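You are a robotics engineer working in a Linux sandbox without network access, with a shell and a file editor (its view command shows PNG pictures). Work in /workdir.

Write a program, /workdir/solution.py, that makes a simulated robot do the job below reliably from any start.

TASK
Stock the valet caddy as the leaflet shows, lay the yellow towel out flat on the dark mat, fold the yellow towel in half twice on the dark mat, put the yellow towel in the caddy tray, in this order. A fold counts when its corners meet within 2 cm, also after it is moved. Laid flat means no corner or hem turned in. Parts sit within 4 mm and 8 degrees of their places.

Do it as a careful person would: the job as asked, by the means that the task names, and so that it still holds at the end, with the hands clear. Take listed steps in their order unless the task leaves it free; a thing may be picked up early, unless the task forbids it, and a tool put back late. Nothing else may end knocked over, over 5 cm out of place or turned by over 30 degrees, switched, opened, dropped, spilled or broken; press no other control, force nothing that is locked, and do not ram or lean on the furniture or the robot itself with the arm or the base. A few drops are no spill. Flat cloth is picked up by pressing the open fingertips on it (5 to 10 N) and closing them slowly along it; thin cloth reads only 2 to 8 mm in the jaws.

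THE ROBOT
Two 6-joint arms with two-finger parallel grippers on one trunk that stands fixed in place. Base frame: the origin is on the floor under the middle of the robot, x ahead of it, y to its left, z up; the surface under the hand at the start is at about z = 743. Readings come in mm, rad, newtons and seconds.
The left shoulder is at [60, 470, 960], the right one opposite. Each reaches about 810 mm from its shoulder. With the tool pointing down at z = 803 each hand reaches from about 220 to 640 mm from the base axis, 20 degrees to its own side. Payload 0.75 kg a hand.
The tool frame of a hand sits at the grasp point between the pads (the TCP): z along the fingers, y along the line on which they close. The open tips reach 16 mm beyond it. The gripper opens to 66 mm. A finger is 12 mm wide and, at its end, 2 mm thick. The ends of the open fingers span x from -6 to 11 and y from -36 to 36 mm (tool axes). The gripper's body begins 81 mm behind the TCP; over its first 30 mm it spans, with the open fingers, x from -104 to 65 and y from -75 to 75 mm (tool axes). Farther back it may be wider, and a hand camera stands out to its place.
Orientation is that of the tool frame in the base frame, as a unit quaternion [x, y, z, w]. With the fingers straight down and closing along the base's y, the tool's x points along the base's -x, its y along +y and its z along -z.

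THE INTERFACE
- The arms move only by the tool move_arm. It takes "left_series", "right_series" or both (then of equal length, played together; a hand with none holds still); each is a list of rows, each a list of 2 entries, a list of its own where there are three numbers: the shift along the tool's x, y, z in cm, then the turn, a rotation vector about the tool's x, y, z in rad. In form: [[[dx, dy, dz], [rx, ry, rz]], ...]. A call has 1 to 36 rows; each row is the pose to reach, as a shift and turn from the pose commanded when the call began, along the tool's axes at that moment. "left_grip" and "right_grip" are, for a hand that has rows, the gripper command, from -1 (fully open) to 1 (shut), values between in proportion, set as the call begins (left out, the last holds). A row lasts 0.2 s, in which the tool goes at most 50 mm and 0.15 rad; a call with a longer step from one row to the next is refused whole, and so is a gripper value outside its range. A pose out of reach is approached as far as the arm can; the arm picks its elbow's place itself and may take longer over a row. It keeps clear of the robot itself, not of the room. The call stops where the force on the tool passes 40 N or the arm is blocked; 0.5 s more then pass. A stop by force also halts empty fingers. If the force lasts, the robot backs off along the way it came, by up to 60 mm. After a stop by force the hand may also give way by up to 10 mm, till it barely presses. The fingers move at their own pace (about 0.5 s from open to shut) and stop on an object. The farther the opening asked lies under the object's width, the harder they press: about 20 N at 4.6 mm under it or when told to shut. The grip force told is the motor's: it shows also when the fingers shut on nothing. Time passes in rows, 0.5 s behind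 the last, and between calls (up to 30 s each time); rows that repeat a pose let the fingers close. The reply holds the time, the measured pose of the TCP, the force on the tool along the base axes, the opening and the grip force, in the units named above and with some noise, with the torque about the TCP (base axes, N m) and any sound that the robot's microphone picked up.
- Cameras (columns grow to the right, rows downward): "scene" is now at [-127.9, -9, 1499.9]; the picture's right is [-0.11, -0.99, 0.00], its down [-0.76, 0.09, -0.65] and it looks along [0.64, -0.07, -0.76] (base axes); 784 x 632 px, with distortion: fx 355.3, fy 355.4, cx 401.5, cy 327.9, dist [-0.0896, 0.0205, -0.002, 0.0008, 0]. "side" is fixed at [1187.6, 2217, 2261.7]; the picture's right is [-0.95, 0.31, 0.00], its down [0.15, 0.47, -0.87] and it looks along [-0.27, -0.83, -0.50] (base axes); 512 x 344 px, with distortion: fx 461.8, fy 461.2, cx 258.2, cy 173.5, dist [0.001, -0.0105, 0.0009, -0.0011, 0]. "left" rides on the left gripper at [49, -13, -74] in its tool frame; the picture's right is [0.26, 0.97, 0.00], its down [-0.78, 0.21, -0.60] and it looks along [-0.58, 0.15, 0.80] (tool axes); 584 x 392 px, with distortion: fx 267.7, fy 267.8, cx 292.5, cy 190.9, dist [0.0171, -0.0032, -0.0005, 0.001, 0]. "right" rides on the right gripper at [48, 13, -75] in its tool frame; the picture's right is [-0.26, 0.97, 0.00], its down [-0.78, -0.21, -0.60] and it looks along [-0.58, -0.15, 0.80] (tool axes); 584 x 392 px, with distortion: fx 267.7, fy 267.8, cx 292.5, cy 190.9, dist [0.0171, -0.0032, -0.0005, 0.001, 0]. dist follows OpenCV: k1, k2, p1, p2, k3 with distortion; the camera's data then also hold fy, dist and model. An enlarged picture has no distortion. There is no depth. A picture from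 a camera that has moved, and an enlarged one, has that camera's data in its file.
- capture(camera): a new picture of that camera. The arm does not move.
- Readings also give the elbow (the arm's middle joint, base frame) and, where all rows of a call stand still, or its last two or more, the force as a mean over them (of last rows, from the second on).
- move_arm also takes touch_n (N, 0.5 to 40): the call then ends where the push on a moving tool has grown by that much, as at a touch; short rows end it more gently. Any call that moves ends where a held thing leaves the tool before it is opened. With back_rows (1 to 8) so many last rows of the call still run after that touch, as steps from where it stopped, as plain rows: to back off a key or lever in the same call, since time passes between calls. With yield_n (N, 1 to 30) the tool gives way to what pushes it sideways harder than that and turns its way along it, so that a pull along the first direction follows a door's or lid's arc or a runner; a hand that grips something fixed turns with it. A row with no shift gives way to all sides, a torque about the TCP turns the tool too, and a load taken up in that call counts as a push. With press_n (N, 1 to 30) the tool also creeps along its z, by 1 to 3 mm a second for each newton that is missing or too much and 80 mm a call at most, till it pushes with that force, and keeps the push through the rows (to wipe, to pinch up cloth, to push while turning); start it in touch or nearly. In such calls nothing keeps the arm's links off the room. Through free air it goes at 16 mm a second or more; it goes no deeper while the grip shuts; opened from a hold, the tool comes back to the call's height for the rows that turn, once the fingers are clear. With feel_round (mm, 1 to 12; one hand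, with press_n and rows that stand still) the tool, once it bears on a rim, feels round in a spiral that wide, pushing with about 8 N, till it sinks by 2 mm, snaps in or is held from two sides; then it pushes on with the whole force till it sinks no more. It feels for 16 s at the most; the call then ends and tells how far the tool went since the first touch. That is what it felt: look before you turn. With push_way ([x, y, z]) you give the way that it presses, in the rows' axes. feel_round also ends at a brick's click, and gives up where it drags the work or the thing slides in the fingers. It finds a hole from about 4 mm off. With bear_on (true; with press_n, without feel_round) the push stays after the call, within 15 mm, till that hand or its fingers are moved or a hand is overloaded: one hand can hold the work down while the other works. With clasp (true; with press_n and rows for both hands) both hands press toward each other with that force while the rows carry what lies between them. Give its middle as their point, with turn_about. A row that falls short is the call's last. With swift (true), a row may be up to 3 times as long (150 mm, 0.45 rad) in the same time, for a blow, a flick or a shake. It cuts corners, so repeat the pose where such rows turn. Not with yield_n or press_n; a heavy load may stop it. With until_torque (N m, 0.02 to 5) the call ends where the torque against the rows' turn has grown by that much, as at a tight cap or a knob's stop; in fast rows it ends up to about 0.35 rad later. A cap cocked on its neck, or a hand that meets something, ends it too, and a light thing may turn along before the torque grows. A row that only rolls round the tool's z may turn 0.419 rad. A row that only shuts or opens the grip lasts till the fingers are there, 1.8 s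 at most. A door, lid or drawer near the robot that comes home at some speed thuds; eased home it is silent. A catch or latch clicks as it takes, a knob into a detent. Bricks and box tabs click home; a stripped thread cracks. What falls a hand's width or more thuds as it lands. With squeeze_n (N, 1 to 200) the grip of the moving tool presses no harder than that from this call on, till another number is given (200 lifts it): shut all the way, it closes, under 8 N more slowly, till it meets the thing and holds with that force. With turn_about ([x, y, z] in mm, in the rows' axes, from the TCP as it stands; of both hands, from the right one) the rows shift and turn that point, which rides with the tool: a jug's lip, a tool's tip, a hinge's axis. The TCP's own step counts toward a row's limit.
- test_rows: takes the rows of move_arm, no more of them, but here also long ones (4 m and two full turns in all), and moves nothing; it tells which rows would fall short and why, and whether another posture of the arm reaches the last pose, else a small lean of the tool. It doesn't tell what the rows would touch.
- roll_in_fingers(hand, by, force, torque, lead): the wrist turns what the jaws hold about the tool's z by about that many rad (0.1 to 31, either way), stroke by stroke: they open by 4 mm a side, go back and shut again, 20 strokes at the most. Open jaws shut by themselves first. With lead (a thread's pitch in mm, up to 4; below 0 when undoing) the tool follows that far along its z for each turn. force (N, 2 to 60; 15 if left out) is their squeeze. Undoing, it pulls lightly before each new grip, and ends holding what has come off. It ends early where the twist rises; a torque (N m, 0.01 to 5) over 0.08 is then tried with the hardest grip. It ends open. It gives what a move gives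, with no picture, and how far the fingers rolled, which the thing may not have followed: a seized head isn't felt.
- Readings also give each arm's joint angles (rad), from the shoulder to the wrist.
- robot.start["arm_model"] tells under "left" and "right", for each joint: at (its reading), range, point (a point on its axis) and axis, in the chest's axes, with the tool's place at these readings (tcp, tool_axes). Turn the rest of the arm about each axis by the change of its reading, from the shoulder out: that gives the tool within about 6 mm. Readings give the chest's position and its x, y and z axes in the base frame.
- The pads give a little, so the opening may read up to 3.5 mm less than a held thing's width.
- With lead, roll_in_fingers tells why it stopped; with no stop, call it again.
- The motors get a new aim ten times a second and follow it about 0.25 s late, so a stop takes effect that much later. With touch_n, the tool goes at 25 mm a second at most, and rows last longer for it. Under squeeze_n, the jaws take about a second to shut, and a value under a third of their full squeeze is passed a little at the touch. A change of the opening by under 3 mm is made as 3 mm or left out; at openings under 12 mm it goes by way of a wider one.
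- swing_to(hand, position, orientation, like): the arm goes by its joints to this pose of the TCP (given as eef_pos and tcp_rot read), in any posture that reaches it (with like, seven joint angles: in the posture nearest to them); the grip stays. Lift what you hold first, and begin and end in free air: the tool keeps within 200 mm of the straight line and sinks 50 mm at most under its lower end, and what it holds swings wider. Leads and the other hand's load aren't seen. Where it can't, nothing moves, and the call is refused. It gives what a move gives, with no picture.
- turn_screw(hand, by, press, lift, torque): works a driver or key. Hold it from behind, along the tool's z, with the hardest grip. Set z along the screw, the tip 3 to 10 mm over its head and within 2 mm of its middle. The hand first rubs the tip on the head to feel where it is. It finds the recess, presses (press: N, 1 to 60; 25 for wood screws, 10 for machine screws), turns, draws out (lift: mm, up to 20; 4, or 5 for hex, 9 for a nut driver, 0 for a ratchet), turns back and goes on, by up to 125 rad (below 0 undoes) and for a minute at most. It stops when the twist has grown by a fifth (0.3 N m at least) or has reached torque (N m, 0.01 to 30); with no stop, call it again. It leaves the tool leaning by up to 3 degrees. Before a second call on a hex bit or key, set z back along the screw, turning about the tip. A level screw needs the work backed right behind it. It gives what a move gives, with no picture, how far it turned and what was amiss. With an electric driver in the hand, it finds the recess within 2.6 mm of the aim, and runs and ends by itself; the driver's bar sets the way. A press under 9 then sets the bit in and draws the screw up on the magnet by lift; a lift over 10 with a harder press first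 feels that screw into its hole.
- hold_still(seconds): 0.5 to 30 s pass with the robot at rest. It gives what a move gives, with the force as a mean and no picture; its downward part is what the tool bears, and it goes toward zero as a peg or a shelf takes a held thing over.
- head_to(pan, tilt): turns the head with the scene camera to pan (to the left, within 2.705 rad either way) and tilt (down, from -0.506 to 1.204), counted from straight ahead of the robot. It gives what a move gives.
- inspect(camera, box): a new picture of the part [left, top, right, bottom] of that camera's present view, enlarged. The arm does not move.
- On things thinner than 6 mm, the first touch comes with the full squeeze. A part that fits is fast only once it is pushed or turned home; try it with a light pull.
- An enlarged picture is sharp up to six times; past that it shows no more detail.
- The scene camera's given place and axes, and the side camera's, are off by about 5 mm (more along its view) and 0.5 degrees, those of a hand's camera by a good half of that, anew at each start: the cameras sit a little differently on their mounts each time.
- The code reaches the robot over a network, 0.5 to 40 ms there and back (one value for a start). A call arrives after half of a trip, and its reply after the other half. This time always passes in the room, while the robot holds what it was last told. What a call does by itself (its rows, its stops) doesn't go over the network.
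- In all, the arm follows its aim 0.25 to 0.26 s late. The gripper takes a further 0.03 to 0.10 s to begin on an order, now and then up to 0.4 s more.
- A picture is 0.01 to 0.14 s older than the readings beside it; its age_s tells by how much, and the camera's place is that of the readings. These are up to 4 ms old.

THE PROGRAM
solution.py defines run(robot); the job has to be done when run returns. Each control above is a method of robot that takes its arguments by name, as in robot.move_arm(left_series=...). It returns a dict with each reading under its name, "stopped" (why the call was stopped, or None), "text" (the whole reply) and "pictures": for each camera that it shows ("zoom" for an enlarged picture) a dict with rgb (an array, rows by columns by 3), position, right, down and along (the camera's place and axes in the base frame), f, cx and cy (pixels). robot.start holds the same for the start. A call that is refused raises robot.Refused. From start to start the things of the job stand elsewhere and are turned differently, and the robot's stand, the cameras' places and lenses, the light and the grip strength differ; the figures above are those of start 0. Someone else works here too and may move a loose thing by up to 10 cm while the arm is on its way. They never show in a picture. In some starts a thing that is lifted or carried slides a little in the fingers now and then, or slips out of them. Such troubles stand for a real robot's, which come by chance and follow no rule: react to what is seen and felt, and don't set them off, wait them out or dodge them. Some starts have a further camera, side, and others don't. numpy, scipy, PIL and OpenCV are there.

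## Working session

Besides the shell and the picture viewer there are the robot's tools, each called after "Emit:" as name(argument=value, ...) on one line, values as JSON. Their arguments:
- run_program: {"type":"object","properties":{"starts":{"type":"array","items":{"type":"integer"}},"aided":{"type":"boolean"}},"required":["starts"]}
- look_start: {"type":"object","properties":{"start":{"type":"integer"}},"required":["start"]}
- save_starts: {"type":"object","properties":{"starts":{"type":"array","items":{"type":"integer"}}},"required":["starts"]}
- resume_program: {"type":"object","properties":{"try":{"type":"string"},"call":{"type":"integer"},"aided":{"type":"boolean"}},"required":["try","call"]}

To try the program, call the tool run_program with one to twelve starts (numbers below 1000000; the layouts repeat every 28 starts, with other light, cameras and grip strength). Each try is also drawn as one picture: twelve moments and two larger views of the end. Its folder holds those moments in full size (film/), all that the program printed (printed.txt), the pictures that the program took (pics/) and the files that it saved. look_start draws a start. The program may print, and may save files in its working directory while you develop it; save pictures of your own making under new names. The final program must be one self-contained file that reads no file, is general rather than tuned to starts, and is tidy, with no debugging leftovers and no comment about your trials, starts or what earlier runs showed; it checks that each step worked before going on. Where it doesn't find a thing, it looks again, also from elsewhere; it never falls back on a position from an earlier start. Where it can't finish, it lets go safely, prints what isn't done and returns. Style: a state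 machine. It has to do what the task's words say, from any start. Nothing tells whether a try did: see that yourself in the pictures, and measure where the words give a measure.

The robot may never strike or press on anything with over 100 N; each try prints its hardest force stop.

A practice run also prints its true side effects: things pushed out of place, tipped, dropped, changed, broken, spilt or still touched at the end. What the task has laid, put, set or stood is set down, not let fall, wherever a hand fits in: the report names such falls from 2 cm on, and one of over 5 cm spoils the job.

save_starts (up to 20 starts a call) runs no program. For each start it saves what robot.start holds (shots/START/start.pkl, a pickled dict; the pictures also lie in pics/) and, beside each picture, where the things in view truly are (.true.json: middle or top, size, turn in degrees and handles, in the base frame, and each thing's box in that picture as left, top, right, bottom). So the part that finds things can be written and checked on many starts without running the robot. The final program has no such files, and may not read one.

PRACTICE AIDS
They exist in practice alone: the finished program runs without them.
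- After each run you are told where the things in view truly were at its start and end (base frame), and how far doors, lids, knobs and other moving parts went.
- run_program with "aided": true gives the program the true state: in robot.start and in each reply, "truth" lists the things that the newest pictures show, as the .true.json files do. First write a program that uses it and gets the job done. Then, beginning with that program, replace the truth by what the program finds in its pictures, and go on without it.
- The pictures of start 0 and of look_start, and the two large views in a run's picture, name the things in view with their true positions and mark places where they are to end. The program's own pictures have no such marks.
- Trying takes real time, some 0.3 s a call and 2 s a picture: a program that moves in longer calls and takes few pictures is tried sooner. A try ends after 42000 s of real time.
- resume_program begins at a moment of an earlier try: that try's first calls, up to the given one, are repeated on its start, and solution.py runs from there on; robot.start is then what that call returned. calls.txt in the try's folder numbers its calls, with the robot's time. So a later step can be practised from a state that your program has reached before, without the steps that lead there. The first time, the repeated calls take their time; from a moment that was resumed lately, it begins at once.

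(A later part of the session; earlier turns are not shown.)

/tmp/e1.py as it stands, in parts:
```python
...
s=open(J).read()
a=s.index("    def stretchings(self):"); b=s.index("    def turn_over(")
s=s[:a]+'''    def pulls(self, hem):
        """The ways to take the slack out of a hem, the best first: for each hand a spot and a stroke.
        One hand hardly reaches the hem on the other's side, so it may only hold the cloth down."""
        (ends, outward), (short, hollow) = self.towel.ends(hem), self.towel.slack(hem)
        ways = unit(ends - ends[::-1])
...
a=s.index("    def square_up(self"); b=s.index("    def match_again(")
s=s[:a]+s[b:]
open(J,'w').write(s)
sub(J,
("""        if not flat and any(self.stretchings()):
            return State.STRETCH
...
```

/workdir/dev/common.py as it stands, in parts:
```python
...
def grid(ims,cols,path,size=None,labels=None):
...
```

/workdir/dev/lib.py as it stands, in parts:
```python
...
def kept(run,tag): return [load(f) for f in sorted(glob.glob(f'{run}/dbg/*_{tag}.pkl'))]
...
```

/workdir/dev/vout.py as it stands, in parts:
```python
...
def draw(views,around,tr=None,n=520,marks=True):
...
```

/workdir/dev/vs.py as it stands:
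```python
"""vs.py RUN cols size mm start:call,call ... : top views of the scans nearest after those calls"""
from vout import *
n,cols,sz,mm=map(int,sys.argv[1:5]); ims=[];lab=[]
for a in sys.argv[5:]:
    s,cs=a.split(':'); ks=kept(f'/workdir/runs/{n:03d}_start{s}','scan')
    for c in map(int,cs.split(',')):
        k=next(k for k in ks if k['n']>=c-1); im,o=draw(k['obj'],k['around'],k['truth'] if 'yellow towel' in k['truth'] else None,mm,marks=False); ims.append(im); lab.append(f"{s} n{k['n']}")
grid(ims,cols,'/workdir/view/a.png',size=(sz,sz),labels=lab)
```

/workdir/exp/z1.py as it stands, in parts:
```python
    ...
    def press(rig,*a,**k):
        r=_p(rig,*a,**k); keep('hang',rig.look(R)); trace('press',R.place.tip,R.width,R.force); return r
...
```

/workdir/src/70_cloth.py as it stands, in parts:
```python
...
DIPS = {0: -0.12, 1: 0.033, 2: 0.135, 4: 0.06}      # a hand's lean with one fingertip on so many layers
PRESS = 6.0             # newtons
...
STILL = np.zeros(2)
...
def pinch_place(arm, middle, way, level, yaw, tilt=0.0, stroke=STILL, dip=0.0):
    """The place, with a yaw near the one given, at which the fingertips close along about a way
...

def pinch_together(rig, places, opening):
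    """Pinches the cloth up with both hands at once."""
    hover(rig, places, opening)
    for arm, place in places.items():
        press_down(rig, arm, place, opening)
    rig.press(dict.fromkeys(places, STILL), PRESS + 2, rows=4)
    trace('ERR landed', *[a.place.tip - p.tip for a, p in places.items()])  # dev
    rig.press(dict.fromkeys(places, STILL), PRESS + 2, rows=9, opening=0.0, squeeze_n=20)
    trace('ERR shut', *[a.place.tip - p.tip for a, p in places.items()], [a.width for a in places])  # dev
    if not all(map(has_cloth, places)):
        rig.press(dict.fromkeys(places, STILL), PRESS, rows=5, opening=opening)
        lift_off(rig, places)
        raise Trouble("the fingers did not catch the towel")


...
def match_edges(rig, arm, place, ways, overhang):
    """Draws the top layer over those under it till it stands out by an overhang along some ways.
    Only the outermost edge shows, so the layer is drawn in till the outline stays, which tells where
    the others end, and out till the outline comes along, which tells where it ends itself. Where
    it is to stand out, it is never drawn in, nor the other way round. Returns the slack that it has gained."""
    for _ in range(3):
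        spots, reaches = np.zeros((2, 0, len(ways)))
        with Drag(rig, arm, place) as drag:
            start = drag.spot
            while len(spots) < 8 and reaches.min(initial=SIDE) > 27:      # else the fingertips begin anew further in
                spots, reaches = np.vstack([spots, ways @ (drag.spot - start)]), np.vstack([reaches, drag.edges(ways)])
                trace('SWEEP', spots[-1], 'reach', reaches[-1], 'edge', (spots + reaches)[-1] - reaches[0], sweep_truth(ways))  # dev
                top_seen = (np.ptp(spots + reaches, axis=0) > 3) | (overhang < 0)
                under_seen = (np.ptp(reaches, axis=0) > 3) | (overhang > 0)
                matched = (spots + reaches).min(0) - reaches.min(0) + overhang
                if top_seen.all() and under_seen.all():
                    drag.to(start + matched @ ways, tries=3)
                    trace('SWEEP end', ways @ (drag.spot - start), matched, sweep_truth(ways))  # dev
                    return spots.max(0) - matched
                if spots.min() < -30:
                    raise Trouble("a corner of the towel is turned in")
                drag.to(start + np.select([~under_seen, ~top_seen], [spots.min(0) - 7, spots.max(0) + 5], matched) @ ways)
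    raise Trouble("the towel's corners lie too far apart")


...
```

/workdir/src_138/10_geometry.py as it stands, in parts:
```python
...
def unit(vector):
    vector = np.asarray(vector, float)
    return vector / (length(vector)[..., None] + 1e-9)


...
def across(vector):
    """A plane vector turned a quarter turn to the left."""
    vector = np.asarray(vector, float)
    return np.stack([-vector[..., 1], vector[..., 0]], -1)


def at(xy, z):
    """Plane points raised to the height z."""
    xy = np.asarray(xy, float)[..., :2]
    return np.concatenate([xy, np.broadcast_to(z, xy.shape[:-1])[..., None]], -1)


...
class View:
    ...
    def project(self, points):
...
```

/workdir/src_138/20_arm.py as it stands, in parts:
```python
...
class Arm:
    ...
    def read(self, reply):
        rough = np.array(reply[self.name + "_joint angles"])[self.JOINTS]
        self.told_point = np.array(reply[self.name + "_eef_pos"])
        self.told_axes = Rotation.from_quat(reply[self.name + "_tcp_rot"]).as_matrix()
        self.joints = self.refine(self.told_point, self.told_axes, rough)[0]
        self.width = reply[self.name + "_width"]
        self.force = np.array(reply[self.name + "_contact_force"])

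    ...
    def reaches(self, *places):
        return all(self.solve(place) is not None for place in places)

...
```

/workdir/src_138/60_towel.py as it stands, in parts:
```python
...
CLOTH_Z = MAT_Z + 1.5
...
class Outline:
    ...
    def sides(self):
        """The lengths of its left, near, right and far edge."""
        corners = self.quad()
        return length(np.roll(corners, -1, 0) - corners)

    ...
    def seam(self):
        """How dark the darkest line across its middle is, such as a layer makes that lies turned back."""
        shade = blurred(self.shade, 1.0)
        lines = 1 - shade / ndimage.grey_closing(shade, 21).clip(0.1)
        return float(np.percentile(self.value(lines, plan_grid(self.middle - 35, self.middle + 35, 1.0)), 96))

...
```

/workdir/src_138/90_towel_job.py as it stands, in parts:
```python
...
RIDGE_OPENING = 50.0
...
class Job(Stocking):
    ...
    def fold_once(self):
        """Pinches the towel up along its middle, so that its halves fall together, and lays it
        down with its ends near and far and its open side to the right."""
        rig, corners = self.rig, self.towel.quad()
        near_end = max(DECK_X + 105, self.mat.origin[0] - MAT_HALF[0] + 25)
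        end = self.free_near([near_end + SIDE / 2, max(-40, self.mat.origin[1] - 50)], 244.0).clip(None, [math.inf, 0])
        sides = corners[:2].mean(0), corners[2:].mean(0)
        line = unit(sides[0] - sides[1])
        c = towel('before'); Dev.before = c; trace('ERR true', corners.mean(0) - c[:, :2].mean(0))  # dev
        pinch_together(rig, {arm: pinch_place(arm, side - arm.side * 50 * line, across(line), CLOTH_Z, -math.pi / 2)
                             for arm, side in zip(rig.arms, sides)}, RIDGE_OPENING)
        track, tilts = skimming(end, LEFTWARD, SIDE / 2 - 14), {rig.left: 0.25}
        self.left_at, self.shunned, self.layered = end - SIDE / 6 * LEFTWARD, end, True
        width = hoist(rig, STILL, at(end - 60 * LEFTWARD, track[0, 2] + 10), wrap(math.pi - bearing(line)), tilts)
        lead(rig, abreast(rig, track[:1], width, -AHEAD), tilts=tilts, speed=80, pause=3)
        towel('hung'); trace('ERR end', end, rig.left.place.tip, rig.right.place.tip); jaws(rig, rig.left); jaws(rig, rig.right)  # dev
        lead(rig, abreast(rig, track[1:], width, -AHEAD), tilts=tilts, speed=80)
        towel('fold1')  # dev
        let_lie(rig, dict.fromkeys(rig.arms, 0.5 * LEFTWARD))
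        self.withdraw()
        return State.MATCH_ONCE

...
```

```bash
cd /workdir/dev; cat vout.py; python3 vs.py 138 3 520 420 451:523,549,607 457:540,566,624 470:1041,1067,1164; grep -h measures ../runs/138_start451/log.txt | sed -n 5,12p;  grep -h measures ../runs/138_start457/log.txt | sed -n 6,14p
```

```text
from lib import *
def ortho(views,low,n,z=744.5):
    g=at(plan_grid(low,low+n,1.0),z); tot=np.zeros(g.shape); W=np.zeros(g.shape[:2])
    for v in views:
        r=g-v.origin; st=-unit(r)[...,2]; w=v.sees(g)*(st>0.6)*(400*st/length(r))**12
        tot+=w[...,None]*v.sample(v.rgb,g); W+=w
    return (tot/(W[...,None]+1e-30)).astype(np.uint8)
def draw(views,around,tr=None,n=520,marks=True):
    o=Outline(views,np.array(around,float)); 
    c=(o.border.min(0)+o.border.max(0))/2 if len(o.border) else np.array(around[:2],float)
    low=np.round(c)-n//2; im=np.ascontiguousarray(ortho(views,low,n)[::-1,::-1])
    px=lambda p:(int(round(n-1-(p[1]-low[1]))),int(round(n-1-(p[0]-low[0]))))
    if marks and len(o.border):
        for p in o.border[::4]: cv2.circle(im,px(p),0,(255,0,0),-1)
        for k in o.corners()[:6]:
            for w,r in zip(k.ways,k.runs): cv2.line(im,px(k.point),px(k.point+w*20),(0,0,255),1)
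            cv2.putText(im,'%.1f'%k.flaw,px(k.point-k.inward*22+[-5,12]),0,0.5,(0,255,255),1,cv2.LINE_AA)
    if tr is not None:
        for i,p in enumerate(tr['yellow towel']['own_corners']): cv2.circle(im,px(p),4,(255,0,255),1); cv2.putText(im,'%d:%d'%(i,p[2]-743),px(np.array(p)+[8,-8,0]),0,0.4,(255,255,255),1,cv2.LINE_AA)
    return im,o
if __name__=='__main__':
    n=int(sys.argv[1]); cols=int(sys.argv[2]); sz=int(sys.argv[3]); sel=sys.argv[4].split(',') if len(sys.argv)>4 and sys.argv[4]!='all' else None; which=list(map(int,sys.argv[5].split(','))) if len(sys.argv)>5 else None
    ims=[];lab=[]
    for r in runs(n):
        s=r.split('start')[-1]
        if sel and s not in sel: continue
        ks=kept(r,'scan')
        for i,k in enumerate(ks):
            if which and i not in which and i-len(ks) not in which: continue
            im,o=draw(k['obj'],k['around'],k['truth'] if 'yellow towel' in k['truth'] else None); ims.append(im); lab.append(f"{s} #{i} n{k['n']} v{len(k['obj'])} a{o.area/SIDE**2:.2f}")
    grid(ims,cols,'/workdir/view/a.png',size=(sz,sz),labels=lab)
[555 830s 1229r] measures [431.1,-107.4] -0.03 [-3.5,-2.3,-5.6,9.3] rag 5.97 area 0.53
[607 886s 1342r] measures [429.7,-105.9] -0.03 [-3.8,-6.9,2.0,12.3] rag 5.43 area 0.54
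[641 943s 1467r] measures [368.9,-109.5] -0.07 [-2.3,14.8,7.6,12.8] rag 12.47 area 0.30
[662 976s 1536r] measures [372.0,-109.9] -0.08 [-1.8,14.5,3.7,16.7] rag 7.42 area 0.30
[701 1028s 1667r] measures [331.2,-468.8] -0.18 [-19.8,87.4,-13.4,12.1] rag 36.08 area 0.27
[701 1028s 1667r] measures [331.2,-468.8] -0.18 [-19.8,87.4,-13.4,12.1] rag 36.08 area 0.27
[704 1030s 1670r] measures [332.2,-470.2] -0.18 [-176.6,-72.0,-168.8,-142.1] rag 37.55 area 0.27
[767 1174s 2015r] measures [309.7,172.5] 0.36 [-109.5,-140.7,-120.5,14.6] rag 36.53 area 0.39
[540 876s 1208r] measures [439.7,11.9] 0.08 [-8.7,0.9,-11.2,-6.0] rag 6.82 area 1.01
[540 876s 1208r] measures [439.7,11.9] 0.08 [-8.7,0.9,-11.2,-6.0] rag 6.82 area 1.01
[572 938s 1346r] measures [436.0,-61.9] 0.04 [0.5,-25.3,-20.4,5.4] rag 9.99 area 0.49
[624 998s 1481r] measures [434.3,-62.6] 0.03 [-4.3,-22.6,-18.6,5.8] rag 13.02 area 0.49
[658 1055s 1604r] measures [372.1,-81.6] -0.03 [3.0,6.2,6.7,18.7] rag 9.45 area 0.30
[677 1088s 1669r] measures [372.8,-81.8] -0.04 [2.5,7.8,4.9,19.1] rag 9.10 area 0.30
[717 1144s 1880r] measures [415.4,-408.2] 0.62 [-3.8,-11.3,-12.6,15.4] rag 10.69 area 0.26
[755 1183s 2016r] measures [415.7,-414.2] 0.70 [-8.8,-7.5,-13.7,15.2] rag 6.03 area 0.26
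[781 1247s 2152r] measures [458.6,-17.5] 0.01 [-12.5,-188.2,-62.2,-151.8] rag 50.16 area 0.37
```

View /workdir/view/a.png

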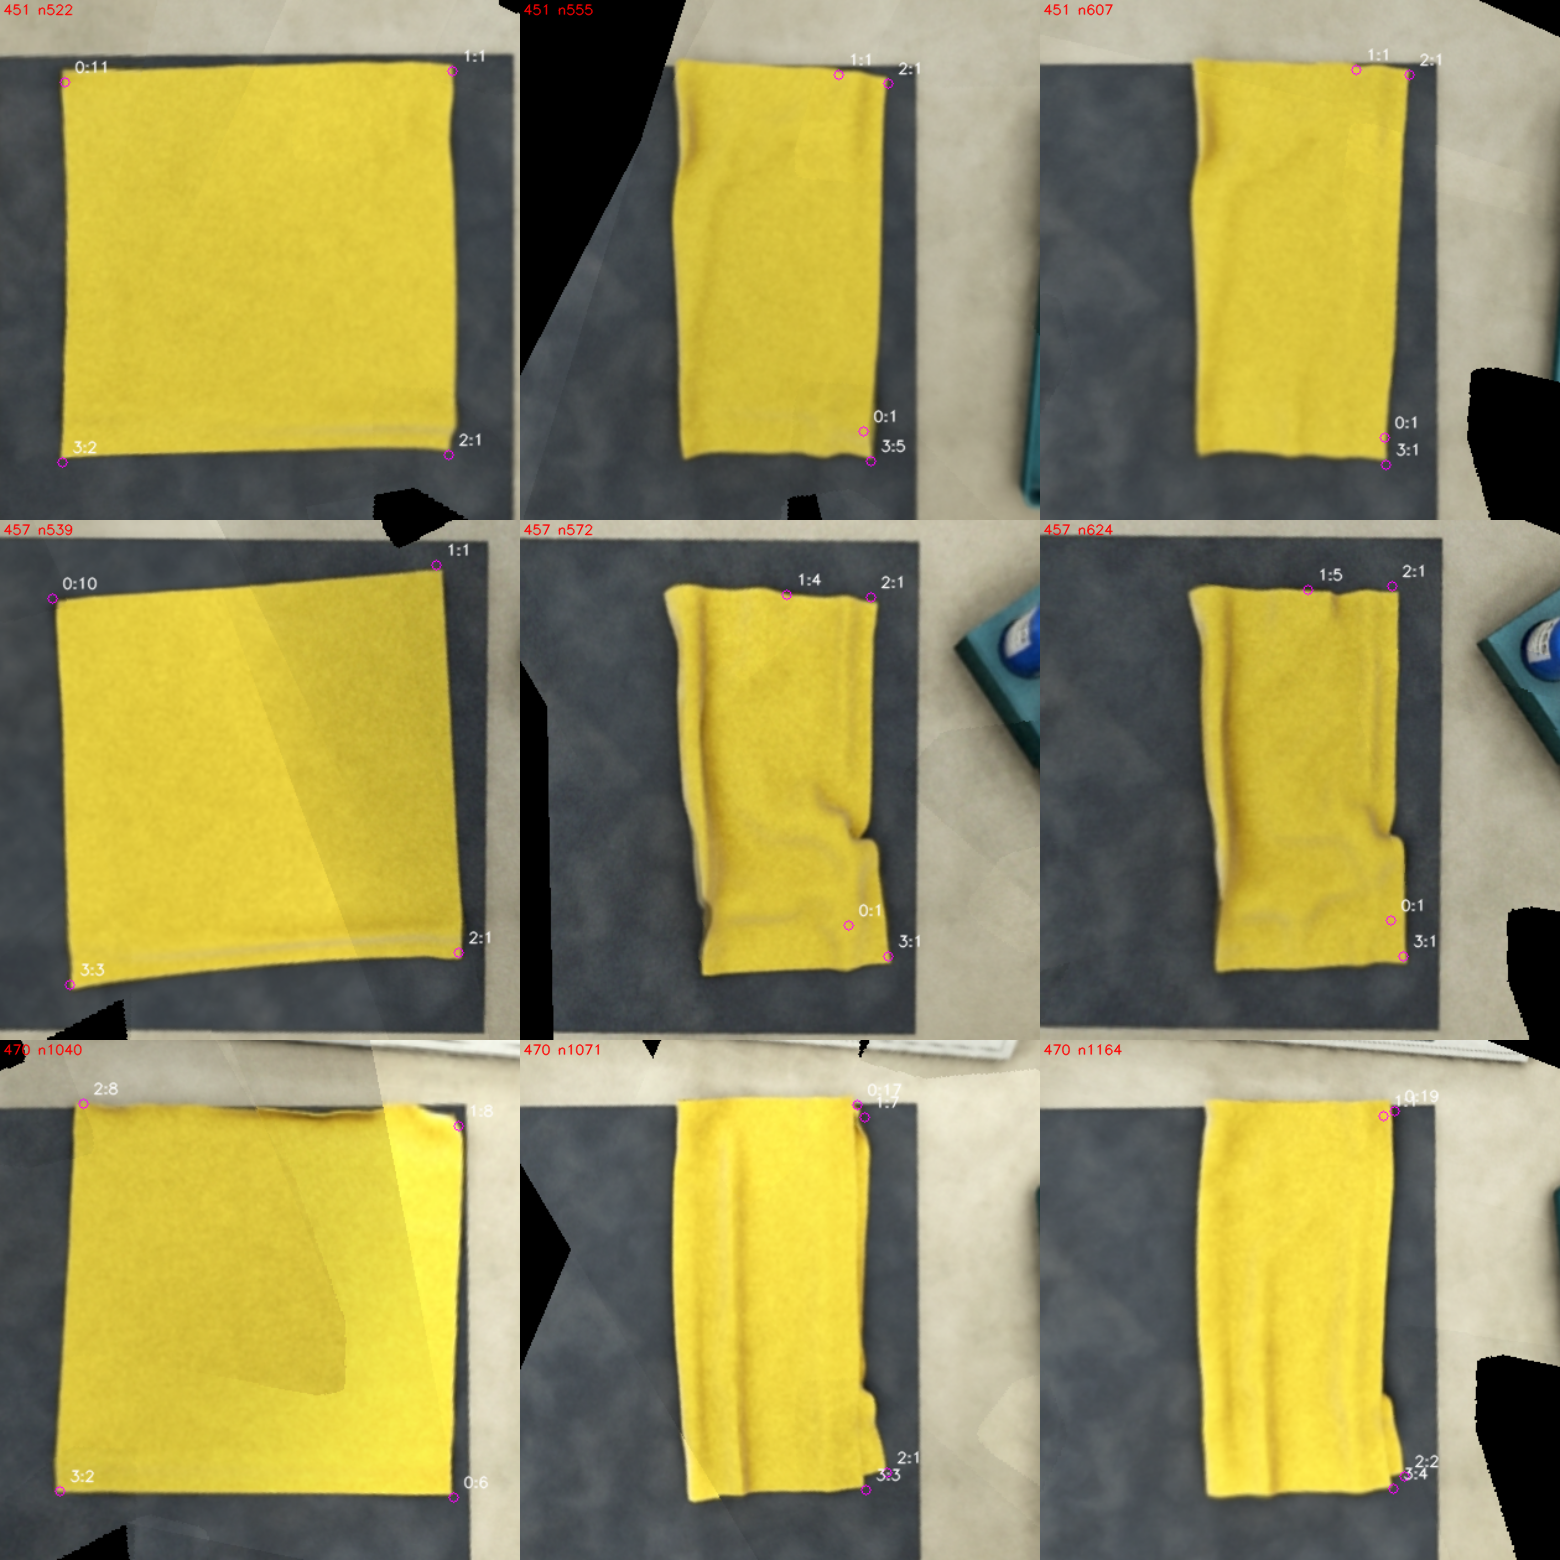

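```bash
cd /workdir/dev; cat > t9.py <<'E'
"""inward sweeps of the first fold: steps, gains of reach, truth under-top before / after the inward steps, and at the end"""
import sys,glob,re,numpy as np
for n in sys.argv[1:]:
  for r in sorted(glob.glob(f'/workdir/runs/{n}*')):
    try: L=open(r+'/log.txt').read().split('\n')
    except OSError: continue
    S=[]
    for l in L:
        m=re.search(r'SWEEP \[(-?[\d.]+)\] reach \[([\d.]+)\]',l); T={int(a):int(b) for a,b in re.findall(r'L(\d)\((-?\d+),z',l)}
        d=(T[1]-T[2]) if 1 in T and 2 in T else (T[4]-T[3]) if 3 in T and 4 in T else None
        if m:
            if float(m[1])==0: S=[]
            S.append((float(m[1]),float(m[2]),d))
        elif 'SWEEP end' in l and S and d is not None:
            k=1
            while k<len(S) and S[k][0]<S[k-1][0]: k+=1
            print(r[-12:-9],r[-3:],'F' if 1 in T else 'N','%3d |'%S[0][2],' '.join('%.0f:%.1f'%(-s[0],s[1]-S[0][1]) for s in S[1:k]).ljust(34),'| %3d end %3d'%(S[k-1][2],d),'<<' if S[k-1][2]<-3 else ''); S=[]
E
python3 t9.py 129 135 136 137 138 > /tmp/t9; wc -l /tmp/t9; grep '<<' /tmp/t9; echo; grep -v '<<' /tmp/t9 | head -60
```

```text
94 /tmp/t9
129 345 F -65 | 5:-0.3 12:-1.9 17:-2.9 22:-3.1     | -40 end -40 <<
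129 358 N -21 | 10:2.6 18:10.2                     |  -4 end  -9 <<
129 361 F -17 | 9:3.4                              |  -6 end  -4 <<
135 367 F -59 | 6:0.4 10:0.0 14:-0.9 19:0.4 26:1.5 32:1.8 40:5.0 | -15 end -17 <<
135 375 N -16 | 12:3.1                             |  -4 end  -5 <<
135 375 F -57 | 8:2.3 14:-3.6                      | -45 end -45 <<
136 403 F -55 | 9:5.4                              | -55 end -55 <<
137 428 F -12 | 8:3.6                              |  -5 end  -6 <<
137 439 N -17 | 8:4.6                              |  -5 end  -8 <<
137 444 N -14 | 6:0.1 12:5.0                       |  -5 end  -9 <<
137 445 F -29 | 9:4.9                              | -19 end -19 <<
138 451 F -41 | 6:3.1                              | -41 end -42 <<
138 457 N -25 | 12:5.4                             |  -4 end  -8 <<
138 457 F -68 | 7:4.4                              | -65 end -68 <<
138 457 N -27 | 7:4.4                              | -20 end -22 <<
138 460 N -29 | 13:-2.2 25:6.8                     | -17 end -19 <<
138 463 N -15 | 10:-3.0 21:3.4                     |  -7 end -10 <<
138 463 F -49 | 9:0.6 15:1.6 26:3.2                | -27 end -27 <<
138 471 F -11 | 6:4.9                              | -11 end -14 <<

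129 336 N -27 | 9:4.2                              |   1 end  -9 
129 337 N   0 | 8:8.6                              |   8 end  -2 
129 337 F  -5 | 8:4.2                              |   5 end   4 
129 339 N  26 | 8:8.3                              |  30 end  18 
129 339 F  -6 | 7:4.5                              |   3 end  -8 
129 342 N  -2 | 8:5.0                              |   6 end   4 
129 342 F  -4 | 6:2.5 13:8.9                       |  11 end   6 
129 345 N  -4 | 7:4.5                              |   2 end  -1 
129 345 F -22 | 7:-1.6 15:5.3                      |  -1 end  -7 
129 345 N  -1 | 14:8.7                             |  14 end   7 
129 346 N  -4 | 8:1.2 16:7.6                       |  13 end   8 
129 349 N  -9 | 8:2.1 15:9.9                       |   2 end   1 
129 349 F  -7 | 5:-1.1 12:4.1                      |   8 end   7 
129 352 N  -9 | 8:0.3 15:7.3                       |   6 end   3 
129 352 F -21 | 6:0.3 11:5.7                       |  -1 end  -1 
129 355 N  25 | 7:7.3                              |  29 end  17 
129 355 F  -4 | 9:2.2 16:9.0                       |  14 end   8 
129 358 F  -1 | 7:-0.4 15:6.1                      |  17 end  17 
129 361 N  -2 | 12:7.8                             |   9 end   5 
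135 367 N -17 | 10:5.3                             |  -1 end  -2 
135 369 N   0 | 10:5.1                             |   8 end   6 
135 374 N  -2 | 12:11.4                            |   9 end   2 
135 383 N   9 | 8:8.8                              |  16 end   9 
135 383 F  -5 | 8:6.1                              |   6 end   4 
135 383 N -36 | 8:0.4 17:-1.7 25:0.8 33:6.4        |  -2 end  -9 
136 393 N -20 | 8:0.7 17:9.9                       |  -3 end -10 
136 397 N   3 | 8:8.4                              |  12 end   9 
136 397 F  -6 | 8:4.8                              |   6 end  -5 
136 398 N  -1 | 6:5.5                              |   5 end  -1 
136 398 F  -6 | 9:6.6                              |   7 end  -1 
136 403 N  -4 | 11:6.5                             |   7 end   5 
137 421 N -26 | 9:-0.5 18:5.6                      |  -3 end  -7 
137 421 F   0 | 7:5.3                              |   8 end   4 
137 424 N  -6 | 12:7.8                             |   9 end   2 
137 424 F  -5 | 6:1.1 12:7.3                       |  12 end   9 
137 425 N  -4 | 7:1.1 14:6.3                       |  -3 end   0 
137 425 F  -9 | 6:-0.9 13:6.0                      |   7 end   4 
137 426 N -10 | 7:0.9 14:6.6                       |   2 end  -1 
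137 426 F  -7 | 10:5.0                             |   6 end   4 
137 428 N  -3 | 12:10.9                            |  11 end   5 
137 430 N  -8 | 11:6.0                             |   5 end   2 
137 430 F  -3 | 6:6.2                              |   3 end  -2 
137 433 N   0 | 11:1.8 21:12.3                     |  21 end  12 
137 433 F  -7 | 6:0.1 12:6.0                       |   8 end   4 
137 436 N   1 | 12:12.2                            |  14 end   4 
137 436 F  -4 | 10:4.1                             |   8 end   5 
137 439 F  -4 | 8:4.8                              |   6 end   6 
137 444 F -12 | 9:-0.6 17:4.9                      |   3 end   3 
137 445 N  -2 | 9:8.6                              |   7 end   0 
138 450 N   9 | 8:1.8 15:1.5 22:5.6                |  32 end  27 
138 450 F   2 | 6:4.8                              |   8 end   1 
138 451 N  -6 | 9:2.1 17:9.7                       |  12 end   3 
138 455 N   0 | 11:6.8                             |  11 end   7 
138 455 F  -2 | 7:3.9                              |   7 end   8 
138 455 N   3 | 11:9.9                             |  11 end   3 
138 455 F -23 | 7:-2.6 14:0.1 22:2.6               |   0 end  -1 
138 457 F  34 | 8:2.3 15:10.5                      |  41 end  40 
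138 460 N   1 | 8:8.2                              |   5 end  -1 
138 460 F  -6 | 6:0.2 12:5.8                       |   5 end   4 
138 460 F  -3 | 6:3.5                              |   3 end  -3 
```

```bash
cd /workdir/dev; cat > t9.py <<'E'
"""sweeps of the first fold: spot:edge(truth under-top) ... end"""
import sys,glob,re,numpy as np
for n in sys.argv[1:]:
  for r in sorted(glob.glob(f'/workdir/runs/{n}*')):
    try: L=open(r+'/log.txt').read().split('\n')
    except OSError: continue
    S=[]
    for l in L:
        m=re.search(r'SWEEP \[(-?[\d.]+)\] reach \[([\d.]+)\] edge \[(-?[\d.]+)\]',l); T={int(a):int(b) for a,b in re.findall(r'L(\d)\((-?\d+),z',l)}; Z=re.findall(r',z(\d+)',l)
        d=(T[1]-T[2]) if 1 in T and 2 in T else (T[4]-T[3]) if 3 in T and 4 in T else 99
        if '] == ' in l: S=[]
        if m: S.append('%.0f:%.0f(%d)'%(float(m[1]),float(m[3]),d))
        elif 'SWEEP end' in l and S:
            print(r[-12:-9],r[-3:],'F' if 1 in T else 'N','end %3d z%s |'%(d,'/'.join(Z)),' '.join(S)); S=[]
E
python3 t9.py 129 135 136 137 138 | sort -k5 -n -r | awk 'NR<=26 || $5<-9'
```

```text
138 457 F end  40 z3/21 | 0:0(34) -8:-5(41) -15:-4(41)
138 450 N end  27 z1/6 | 0:0(9) -8:-6(18) -15:-14(20) -22:-16(32)
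138 462 N end  24 z3/6 | 0:0(26) -12:2(39) 4:-1(24)
129 339 N end  18 z3/1 | 0:0(26) -8:0(30) 5:1(30) 10:1(25) 16:1(21) 18:1(20) 22:5(16)
129 358 F end  17 z1 | 0:0(-1) -7:-7(10) -15:-9(17)
129 355 N end  17 z20/1 | 0:0(25) -7:0(29) 4:1(18) 10:4(13)
138 470 N end  13 z8/3 | 0:0(18) -9:-2(27) 4:0(14) 10:2(10)
138 463 N end  12 z6/1 | 0:0(-4) -12:-12(9) -22:-21(13) -34:-23(22)
137 433 N end  12 z6/1 | 0:0(0) -11:-9(8) -21:-9(21)
138 460 F end   9 z1/20 | 0:0(1) -7:-6(3) -14:-6(5)
137 424 F end   9 z1/4 | 0:0(-5) -6:-5(3) -12:-5(12)
136 397 N end   9 z16/1 | 0:0(3) -8:0(12) 4:3(5)
135 383 N end   9 z21/1 | 0:0(9) -8:0(16) 3:1(13) 9:1(11) 14:5(3)
138 455 F end   8 z1/1 | 0:0(-2) -7:-3(7)
129 355 F end   8 z1/5 | 0:0(-4) -9:-7(6) -16:-7(14)
129 346 N end   8 z6/1 | 0:0(-4) -8:-7(4) -16:-8(13)
138 455 N end   7 z6/1 | 0:0(0) -11:-5(11)
129 349 F end   7 z1/2 | 0:0(-7) -5:-6(-1) -12:-8(8)
129 345 N end   7 z12/1 | 0:0(-1) -14:-5(14)
137 439 F end   6 z1/4 | 0:0(-4) -8:-4(6)
135 369 N end   6 z11/3 | 0:0(0) -10:-5(8)
129 342 F end   6 z1/1 | 0:0(-4) -6:-4(4) -13:-4(11)
138 471 N end   5 z21/4 | 0:0(11) -11:0(20) 3:2(12) 7:3(10) 11:2(5) 13:2(1) 0:0(0) -12:-4(10)
138 466 F end   5 z1/1 | 0:0(-4) -9:-2(5) 3:2(-3)
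137 436 F end   5 z1/2 | 0:0(-4) -10:-6(8)
137 428 N end   5 z28/1 | 0:0(6) -7:-1(14) 5:0(3) 0:0(-3) -12:-1(11) 5:3(-4)
138 463 N end -10 z10/6 | 0:0(-15) -10:-13(-13) -21:-18(-7)
136 393 N end -10 z9/1 | 0:0(-20) -8:-8(-11) -17:-7(-3)
138 471 F end -14 z8/6 | 0:0(-11) -6:-2(-11) 2:-1(-10) 6:1(-11) 12:4(-13)
135 367 F end -17 z1/18 | 0:0(-59) -6:-6(-54) -10:-10(-50) -14:-15(-44) -19:-19(-40) -26:-24(-33) -32:-30(-24) -40:-35(-15)
138 460 N end -19 z7/1 | 0:0(-29) -13:-15(-28) -25:-18(-17)
137 445 F end -19 z1/12 | 0:0(-29) -9:-4(-19)
138 457 N end -22 z9/1 | 0:0(-27) -7:-3(-20) 4:1(-26)
138 463 F end -27 z1/19 | 0:0(-49) -9:-9(-40) -15:-14(-34) -26:-23(-27)
129 345 F end -40 z1/17 | 0:0(-65) -5:-6(-58) -12:-14(-51) -17:-20(-47) -22:-25(-40)
138 451 F end -42 z1/4 | 0:0(-41) -6:-3(-41) 1:-1(-40) 4:2(-44)
135 375 F end -45 z1/17 | 0:0(-57) -8:-5(-50) -14:-18(-45)
136 403 F end -55 z1/11 | 0:0(-55) -9:-3(-55)
138 457 F end -68 z5/1 | 0:0(-68) -7:-3(-65) 2:-0(-65) 5:1(-66)
```

```bash
cd /workdir/dev; cat > t10.py <<'E'
"""first fold: pinch errors, hanging heights, offsets once laid, strip widths"""
import sys,glob,re,numpy as np
for n in sys.argv[1:]:
  for r in sorted(glob.glob(f'/workdir/runs/{n}*')):
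    try: L=open(r+'/log.txt').read().split('\n')
    except OSError: continue
    out=None; cyc=0; turns=0
    for l in L:
        g=lambda:np.array(eval(re.search(r'\[\[.*?\]\]',l)[0]))
        if '== OPEN_OUT' in l: cyc+=1
        if '== SPREAD' in l: turns+=1
        if '] == ' in l and l.split('== ')[1] in('OPEN_OUT','SPREAD','TURN_BACK'): last=l.split('== ')[1][0]
        if 'TOWEL before' in l and cyc:
            B=g(); d=B[:,:2]-B[:,:2].mean(0); I=[int((d@w).argmax()) for w in ([1,-1],[-1,-1],[-1,1],[1,1])]
            out='%s %s %s%d/%d z%s'%(r[-12:-9],r[-3:],last,cyc,turns,','.join('%d'%z for z in B[I,2]-743).ljust(11))
        if out is None: continue
        if 'ERR landed' in l or 'ERR shut' in l: v=[eval(x) for x in re.findall(r'\[[-\d.,]+\]',l.split('ERR')[1])]; out+=' %s %3d %3d'%(l.split('ERR ')[1][0],v[1][0],v[0][0])
        if 'ERR shut' in l: out+=' w%.1f %.1f'%(v[2][1],v[2][0])
        if 'TOWEL hung' in l: H=g()[I]; out+=' | hung dz %3d %3d dy %3d %3d'%(H[0,2]-H[1,2],H[3,2]-H[2,2],H[0,1]-H[1,1],H[3,1]-H[2,1])
        if 'TOWEL turned' in l: H=g()[I]; out+=' | laid %3d %3d dx %3d %3d'%(H[0,1]-H[1,1],H[3,1]-H[2,1],H[0,0]-H[1,0],H[3,0]-H[2,0])
        if 'measures' in l and 'laid' in out: v=eval(re.findall(r'\[[-\d.,]+\]',l.split('measures')[1])[1]); print(out,'| wide %3d %3d'%(v[3],v[1])); out=None
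E
python3 t10.py 129 135 136 137 138
```

```text
129 336 T2/2 z1,1,1,1     l   0   2 s   0   0 w2.1 2.1 | hung dz   3  -2 dy  17   8 | laid  10  46 dx  10 -31 | wide   3 -25
129 337 O1/0 z2,1,2,11    l   0   0 s   1   0 w2.1 2.1 | hung dz  -3 -11 dy  27  30 | laid   5  -2 dx  -1   3 | wide  -2   0
129 337 T2/1 z1,3,1,2     l   0   0 s   1   1 w2.1 8.2 | hung dz  28  24 dy  16  18 | laid  38  75 dx  -8  34 | wide  -1   8
129 339 S1/2 z16,1,1,14   l   0   0 s  -1   1 w5.2 8.2 | hung dz  16 -26 dy  36  15 | laid   8 -22 dx  10 -12 | wide  -7   1
129 342 O1/0 z6,1,1,1     l   0   1 s   0   2 w2.0 2.0 | hung dz  -1 -12 dy  12   8 | laid   6  -1 dx  -1   2 | wide  -2   0
129 345 S1/2 z16,1,1,15   l  -2  -1 s   0   2 w2.3 2.3 | hung dz   3  -2 dy  34  46 | laid  17   5 dx  -8  -6 | wide -14   2
129 345 O2/2 z13,1,1,12   l   1  -1 s   5  -1 w2.3 2.3 | hung dz  34   2 dy  15  23 | laid  66   3 dx   3  13 | wide  -3   2
129 346 T1/2 z12,1,1,10   l   1   0 s   3   1 w5.0 2.0 | hung dz  33  -4 dy  22  32 | laid  38   3 dx  12  11 | wide  10  -8
129 349 O1/0 z9,1,1,1     l   0   2 s   0   1 w1.9 1.9 | hung dz  -2  -6 dy  21  -4 | laid   8   8 dx  -1   6 | wide  -8   6
129 352 O1/0 z11,1,1,3    l   0   0 s   2   0 w5.2 2.0 | hung dz   1 -12 dy  18  13 | laid  19   6 dx -11  -4 | wide -16  -1
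129 355 S1/3 z13,1,17,10  l  -2  -1 s   0  -1 w2.0 8.7 | hung dz  12 -28 dy  14  21 | laid   6 -21 dx  -1 -18 | wide  -3  -5
129 358 S1/3 z2,1,7,14    l   2  -1 s   1   3 w2.1 1.8 | hung dz  -7   0 dy   4  22 | laid   1  21 dx   2  11 | wide  -6   4
129 361 S1/2 z9,1,1,10    l   0  -1 s   0   0 w2.0 2.0 | hung dz  11 -10 dy  10  14 | laid  19   1 dx -14   1 | wide  -9   2
135 367 T2/7 z16,4,1,12   l   0   0 s   1   0 w2.1 2.1 | hung dz  37 -15 dy  13  10 | laid  57  18 dx  -2  13 | wide  16 -11
135 369 T2/8 z1,1,4,12    l   0   3 s   0   1 w8.9 2.2 | hung dz  27   0 dy  24  18 | laid  78   8 dx -14  12 | wide  11  -9
135 374 T1/1 z4,12,1,3    l   2   0 s   2   1 w2.0 2.0 | hung dz  -3 -11 dy  18  -1 | laid  -2   1 dx   5   2 | wide  -4   0
135 375 T1/4 z10,1,1,4    l  -1  -1 s   2   0 w2.0 2.0 | hung dz  19   7 dy  15  54 | laid  59  15 dx -11  18 | wide  -5   1
135 378 S1/3 z1,1,14,15   l   0   1 s   0   2 w8.3 1.9 | hung dz -18 -36 dy  -4  56 | laid -13 -37 dx  11  10 | wide  -2  10
135 383 T1/1 z6,1,13,7    l   1  -1 s   2  -1 w2.2 2.2 | hung dz   4 -25 dy  18  39 | laid   8  -4 dx   2  11 | wide  -7   2
135 383 S2/4 z13,1,4,2    l   0  -1 s   1   0 w5.0 2.2 | hung dz -10  -3 dy  31  41 | laid  -6  33 dx  -1  -2 | wide -21   0
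136 393 O1/0 z13,1,2,5    l   0   3 s   0   4 w2.2 1.9 | hung dz  -8  -4 dy  12  30 | laid -12  29 dx  -7 -10 | wide -12   4
136 397 T1/1 z13,1,9,9    l  -2  -1 s   0  -2 w2.0 2.0 | hung dz   4 -19 dy  25  18 | laid   9   3 dx   0 -10 | wide  -5   2
136 398 O1/0 z6,1,1,3     l  -1  -2 s   0  -3 w1.8 2.0 | hung dz   1  -6 dy  25   1 | laid   6  -1 dx  -3  10 | wide  -4   1
136 403 T1/2 z4,13,1,11   l   0   1 s   2   1 w7.4 2.1 | hung dz  -5   2 dy  45  60 | laid  57   6 dx  22   2 | wide -21   2
136 411 O1/0 z6,1,1,1     l   0  -1 s   1  -5 w1.9 2.2 | hung dz  -1 -40 dy   7   9 | laid  11 -32 dx  12   9 | wide -10   9
137 421 O1/0 z5,1,1,8     l  -2   1 s  -2   2 w1.9 1.9 | hung dz  -3 -13 dy  17  26 | laid   2  28 dx  -5  -6 | wide -13   4
137 424 O1/0 z5,1,6,6     l   0   0 s   0   4 w2.0 2.0 | hung dz  -1 -10 dy  11  11 | laid   5   6 dx  -9  -1 | wide  -1   0
137 425 O1/0 z2,1,7,1     l  -3   0 s  -1   0 w4.0 4.5 | hung dz   1 -14 dy  16  18 | laid   9   3 dx  -2 -12 | wide  -3   0
137 426 O1/0 z9,1,1,2     l   0   0 s   0   0 w2.1 2.1 | hung dz   1  -9 dy  21  12 | laid   6  19 dx   4   6 | wide -13   4
137 428 T1/1 z1,2,21,8    l   0   1 s   0   1 w2.0 2.0 | hung dz   0 -17 dy  13  36 | laid  12   3 dx   7  18 | wide  -7   2
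137 430 O1/0 z2,1,1,3     l   0   0 s   0   0 w2.0 2.0 | hung dz -25  -9 dy  31   8 | laid -10   9 dx -13  -9 | wide  -3  -1
137 433 O1/0 z5,3,1,8     l   0   0 s   2   0 w2.0 2.0 | hung dz  -1  -3 dy  19   3 | laid   5   8 dx -11  29 | wide  -6   1
137 436 O1/0 z1,1,1,7     l   1  -1 s   2  -2 w2.0 2.0 | hung dz  -1 -13 dy  15   6 | laid   5  -3 dx  -3   5 | wide  -1  -2
137 439 O1/0 z17,1,1,7    l  -1   0 s   0   0 w2.0 2.0 | hung dz   3 -12 dy  13  15 | laid   5  17 dx  -1  12 | wide  -6   0
137 444 O1/0 z15,1,3,11   l   4   0 s   3   0 w4.3 2.4 | hung dz   7  -6 dy  26  23 | laid  12  18 dx  -4   9 | wide -15   8
137 445 O1/0 z19,1,1,10   l   0   0 s  -1  -1 w1.9 1.9 | hung dz  22  -9 dy  24  13 | laid  28   3 dx -27  -2 | wide  -8  -2
138 450 O1/0 z2,1,1,1     l  -2   0 s  -2   0 w2.0 2.0 | hung dz  -4 -16 dy  15  10 | laid   0  -6 dx -10  21 | wide -10  -6
138 451 O1/0 z1,1,2,11    l   0   0 s   1   0 w1.9 1.9 | hung dz  25  -6 dy  10   9 | laid  40   6 dx   7  24 | wide   9  -2
138 455 O1/0 z1,1,1,1     l   0   1 s   0   1 w1.9 2.2 | hung dz  -1 -12 dy   8  14 | laid   4  -1 dx  -6   2 | wide  -6   0
138 455 T2/2 z10,1,1,1    l   0  -2 s   0  -1 w2.2 1.9 | hung dz  25 -23 dy  13  54 | laid  40 -33 dx  21  26 | wide  -6   2
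138 457 O1/0 z1,1,3,10    l  -1   1 s  -1   4 w7.6 2.0 | hung dz  13   2 dy  41  21 | laid  68  32 dx   2  25 | wide   5 -25
138 457 T2/3 z8,15,1,13   l   1   3 s  -2   3 w2.0 2.0 | hung dz -31   8 dy  28  36 | laid -28  31 dx -18   9 | wide   2 -13
138 460 O1/0 z5,1,1,1     l   5   0 s   4   0 w2.0 2.0 | hung dz  -1 -10 dy  14   1 | laid   7   0 dx  -2  -9 | wide -10   5
138 460 O2/0 z5,1,3,1     l   0  -1 s   0   0 w2.0 2.0 | hung dz  -5   0 dy  11  17 | laid   4  26 dx  -6 -15 | wide   0   0
138 460 O3/0 z12,3,2,1    l   0   2 s  -1   2 w2.0 2.0 | hung dz  -1  -4 dy  14  19 | laid   5   9 dx -18  -4 | wide  -3  -1
138 462 S1/2 z1,1,1,3     l  -1  -1 s   0  -1 w4.5 2.0 | hung dz  -6 -35 dy   5   8 | laid  -5 -28 dx  10   8 | wide -11  17
138 463 O1/0 z7,1,1,10    l  -1   0 s  -2   1 w2.1 6.7 | hung dz   3   8 dy   6  12 | laid  12   7 dx  -4   6 | wide  -5   2
138 463 T2/1 z8,8,10,3    l   0   0 s   3   0 w2.1 2.1 | hung dz  24 -14 dy  27  11 | laid  51  12 dx  16   0 | wide   5   2
138 466 O1/0 z6,1,1,1     l  -2   0 s   0   1 w2.1 2.1 | hung dz  -3 -15 dy  11   3 | laid   6   0 dx   3  -4 | wide  -4  -2
138 466 T2/2 z1,5,1,5     l  -1  -1 s  -1  -1 w2.1 2.1 | hung dz  -2  -9 dy   3   7 | laid   7   9 dx   4  -4 | wide  -5  -3
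138 470 O2/3 z8,6,2,8     l   0  -1 s  -1  -3 w8.1 7.9 | hung dz -12 -18 dy  23  20 | laid  -6 -17 dx -10  14 | wide   0 -13
138 471 O1/0 z9,1,1,10    l   0  -1 s   1   0 w2.0 2.0 | hung dz   1 -10 dy  11  28 | laid   8   4 dx   1   2 | wide -19   6
138 471 S2/3 z1,1,15,14   l   2  -1 s   3  -1 w2.0 9.5 | hung dz   5  -9 dy  -1  23 | laid  11 -12 dx  -4 -18 | wide -12   3
```

```bash
cd /workdir; python3 - <<'E'
import sys; sys.path.insert(0,'dev'); from edit import *
sub(C,('''def pinch_together(rig, places, opening):
    """Pinches the cloth up with both hands at once."""
''','''def pinch_together(rig, places, opening, way):
    """Pinches the cloth up with both hands at once. One fingertip of each stays while the other
    sweeps along a way, so that they gather just what lay between them."""
'''),
("rig.press(dict.fromkeys(places, STILL), PRESS + 2, rows=9, opening=0.0, squeeze_n=20)","rig.press(dict.fromkeys(places, (opening / 2 + 4) * way), PRESS + 2, rows=8, opening=0.0, squeeze_n=20)"),
("under_seen = (np.ptp(reaches, axis=0) > 3) | (overhang > 0)","under_seen = (reaches.max(0) - reaches[0] > 3.5) | (overhang > 0)"))
sub(J,('''        pinch_together(rig, {arm: pinch_place(arm, side - arm.side * 50 * line, across(line), CLOTH_Z, -math.pi / 2)
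                             for arm, side in zip(rig.arms, sides)}, RIDGE_OPENING)
''','''        pinch_together(rig, {arm: pinch_place(arm, side - arm.side * 50 * line, way, CLOTH_Z, -math.pi / 2, dip=DIPS[1],
                                              stroke=RIDGE_OPENING / 2 * way)
                             for arm, side in zip(rig.arms, sides)}, RIDGE_OPENING, way)
'''),
('''        line = unit(sides[0] - sides[1])
''','''        line = unit(sides[0] - sides[1])
        way = -across(line)
'''))
E
grep -n "def across" -A3 src/10_geometry.py; cd dev; python3 t3.py 129 135 136 137; cat t3.py | head -30
```

```text
34:def across(vector):
35-    """A plane vector turned a quarter turn to the left."""
36-    vector = np.asarray(vector, float)
37-    return np.stack([-vector[..., 1], vector[..., 0]], -1)
129_start337 r6.5 l2.5 z3,4=17,10 far(-1,1) >(-2,-1) rough 19/26 F2 2,0 6,3 2,-2 z16 tray 22/26 tidied 18/24 DONE
129_start339 r2.8 l0.0 l0.0 l0.0 end
129_start342 r2.6 l2.3 z3,4=19,10 far(-2,2) >(4,2) rough 26/27 F2 7,11 5,21 5,0 z8 tray 20/21 tidied 27/27 DONE
129_start345 r2.7 l0.0 l2.7 z3,4=21,16 far(8,18) >(-9,4) rough 19/22 F2 -17,12 -5,2 -10,1 z16 tray 33/33 apart
129_start352 r5.0 l10.8 z3,4=13,8 far(3,9) >(-5,3) rough 27/33 F2 2,4 3,7 -2,-3 z19 tray 19/26 tidied 20/26 DONE
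129_start355 r2.8 l2.0 z3,4=35,20 far(-4,7) >(0,0) rough 21/29 F2 -2,14 -2,13 -2,4 z18 tray 13/21 tidied 15/23 DONE
129_start358 r2.8 l0.0 l2.3 z3,4=20,15 far(-24,11) >(-21,11) rough 27/30 F2 -23,15 -2,-6 -10,2 z17 tray 40/43 tidied 37/37 DONE
129_start361 r3.1 l0.0 l2.0 z3,4=31,22 far(6,17) >(8,11) rough 18/26 F2 13,14 25,22 18,14 z15 tray 20/25 tidied 14/22 DONE
135_start375 r4.0 l3.0 z3,4=22,22 far(28,5) >(2,-3) rough 15/21 F2 4,-1 -3,9 -6,0 z9 tray 30/30 tidied 23/23 DONE
135_start383 r2.9 l10.1 z3,4=21,9 far(2,5) >(41,-11) seen
136_start397 r2.9 l9.6 z3,4=24,5 far(4,6) >(4,4) rough 30/37 F2 4,9 7,0 15,0 z18 tray 32/36 tidied 20/27 DONE
136_start398 r2.6 l1.8 z3,4=18,5 far(4,4) >(33,-18) rough 91/91 F2 35,-16 29,-19 3,-85 z8 even
137_start421 r2.6 l10.2 z3,4=21,20 far(-2,8) >(-1,4) rough 10/12 F2 3,6 7,5 1,4 z9 tray 8/12 tidied 14/14 DONE
137_start424 r2.0 r2.0 r2.0 l10.2 z3,4=37,10 far(-5,9) >(-3,4) rough 28/30 F2 1,7 6,6 0,-12 z14 tray 27/31 tidied 15/16 DONE
137_start425 r2.2 r2.2 r2.2 l1.8 z3,4=19,1 far(-2,2) >(-1,0) seen
137_start426 r2.4 l2.1 z3,4=23,20 far(-2,2) >(-2,0) rough 19/21 F2 -2,5 -1,-9 -5,-10 z11 tray 29/29 tidied 14/14 DONE
137_start428 r9.5 r8.3 l3.6 z3,4=43,13 far(8,-6) >(10,-6) even
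137_start430 r2.6 l3.2 z3,4=20,10 far(2,18) >(2,7) rough 18/19 F2 3,8 3,6 -4,1 z8 tray 143/143 tray
137_start433 r5.5 l1.2 l2.0 z3,4=9,6 far(-1,6) >(-1,5) rough 30/33 F2 0,8 -3,2 4,-5 z16 tray 128/128 tray
137_start436 r2.7 l3.1 z3,4=22,10 far(-5,7) >(-5,3) rough 9/15 F2 -2,3 1,10 -1,6 z13 tray 10/16 tidied 11/15 DONE
137_start439 r10.6 r10.6 r2.6 l2.3 z3,4=52,24 far(-3,3) >(-3,3) rough 28/31 F2 -3,7 3,11 -2,3 z19 tray 26/29 tidied 26/28 DONE
137_start444 r2.6 l3.6 z3,4=23,20 far(-10,10) >(-9,6) rough 15/17 F2 -10,13 -3,-1 -8,-1 z13 tray 24/26 apart
137_start445 r2.4 l9.4 z3,4=21,14 far(18,31) >(-2,2) rough 10/18 F2 0,5 5,5 3,3 z13 tray 23/23 apart
import glob,re,numpy as np,sys
for n in sys.argv[1:]:
  for r in sorted(glob.glob(f'/workdir/runs/{n}_start*')):
    row=None
    for l in open(r+'/log.txt'):
        if 'TOWEL before' in l:
            B=np.array(eval(re.search(r'\[\[.*?\]\]',l)[0])); d=B[:,:2]-B[:,:2].mean(0); I=[int((d@w).argmax()) for w in ([1,-1],[-1,-1],[-1,1],[1,1])]
        if '== FOLD_AGAIN' in l: row=[r[-12:]]
        if row is None: continue
        if 'ERR scooped' in l: row.append(l.split()[-2][0]+l.split()[-1][:-1])
        m=re.search(r'TOWEL (held|pulled|rough|fold2|tray|tidied) (\[\[.*?\]\])',l)
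        if m:
            C=np.array(eval(m[2]))[I]; f=lambda v:'%d,%d'%(-v[1],v[0])
            if m[1]=='held': row.append('z3,4=%d,%d far(%s)'%(C[2,2]-743,C[3,2]-743,f(C[1]-C[0])))
            elif m[1]=='pulled': row.append('>(%s)'%f(C[1]-C[0]))
            elif m[1]=='fold2': row.append('F2 '+' '.join(f(c-C[0]) for c in C[1:])+' z%d'%(C[3,2]-743))
            else:
                D=C[:,None]-C; row.append('%s %d/%d'%(m[1],np.linalg.norm(D[...,:2],axis=2).max(),np.linalg.norm(D,axis=2).max()))
        if 'TROUBLE' in l or '== DONE' in l or l.strip().endswith('] end'): print(*row,l.split()[-1]); row=None
```

```bash
cd /workdir/dev; python3 dry2.py 0 3 9 22 2>&1 | tail -8; python3 - <<'E'
from vout import *
ims=[];lab=[]
for s in (450,460,462,463):
    for k in kept(f'/workdir/runs/138_start{s}','lower'):
        v=k['obj']; im=v.rgb.copy(); p=v.project(at(k['guess'],CLOTH_Z)); cv2.circle(im,tuple(int(x) for x in p),5,(255,0,0),2); ims.append(im); lab.append(f"{s} {k['n']}")
for s,c in ((460,578),(460,600),(462,930),(463,680)):
    k=next(k for k in kept(f'/workdir/runs/138_start{s}','scan') if k['n']>=c); im,o=draw(k['obj'],k['around'],k['truth'],260,marks=False); ims.append(im); lab.append(f"{s} n{k['n']} seam {o.seam():.2f}")
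grid(ims,4,'/workdir/view/a.png',size=(480,380),labels=lab)
E
```

```text
H12b H23n H03b H01b H01n B B shy (0.6, 0.0) sq 2 2 0 0 [485.0, -110.0] ok 26 [451. -69.] {'O': 1.02, 'A': 0.55}
H23b H23n H01b H03b H12b B B shy (0.6, 0.0) sq 3 2 0 3 [385.0, -10.0] ok 26 [419.   0.] {'O': 0.92, 'A': 0.55}
     ('deck', 'FIND_TOWEL') (4, ('right', [181.0, -195.0, 834.0], 0.97, [-0.2, -0.0]))
H01b H03b H01n H23b H23n 9 [435.0, 40.0] TURN_BACK Trouble('the towel is out of reach') [('turn_back', 271), ('turn_over', 237), ('hover', 59)]
     ('parts', 'STRETCH') (10, ('right', [574.0, -149.0, 751.0], 0.33, [0.5, -0.1]))
H23b H23n H01b H03b H01n B B shy (0.6, 0.0) sq 2 -2 0 22 [385.0, 40.0] ok 26 [419.   0.] {'O': 0.73, 'A': 0.55}
     ('deck', 'FIND_TOWEL') (4, ('left', [182.0, 195.0, 834.0], -0.97, [-0.2, 0.0]))
     ('deck', 'STRETCH') (4, ('right', [257.0, 147.0, 749.0], 0.36, [-0.0, 0.5]))
```

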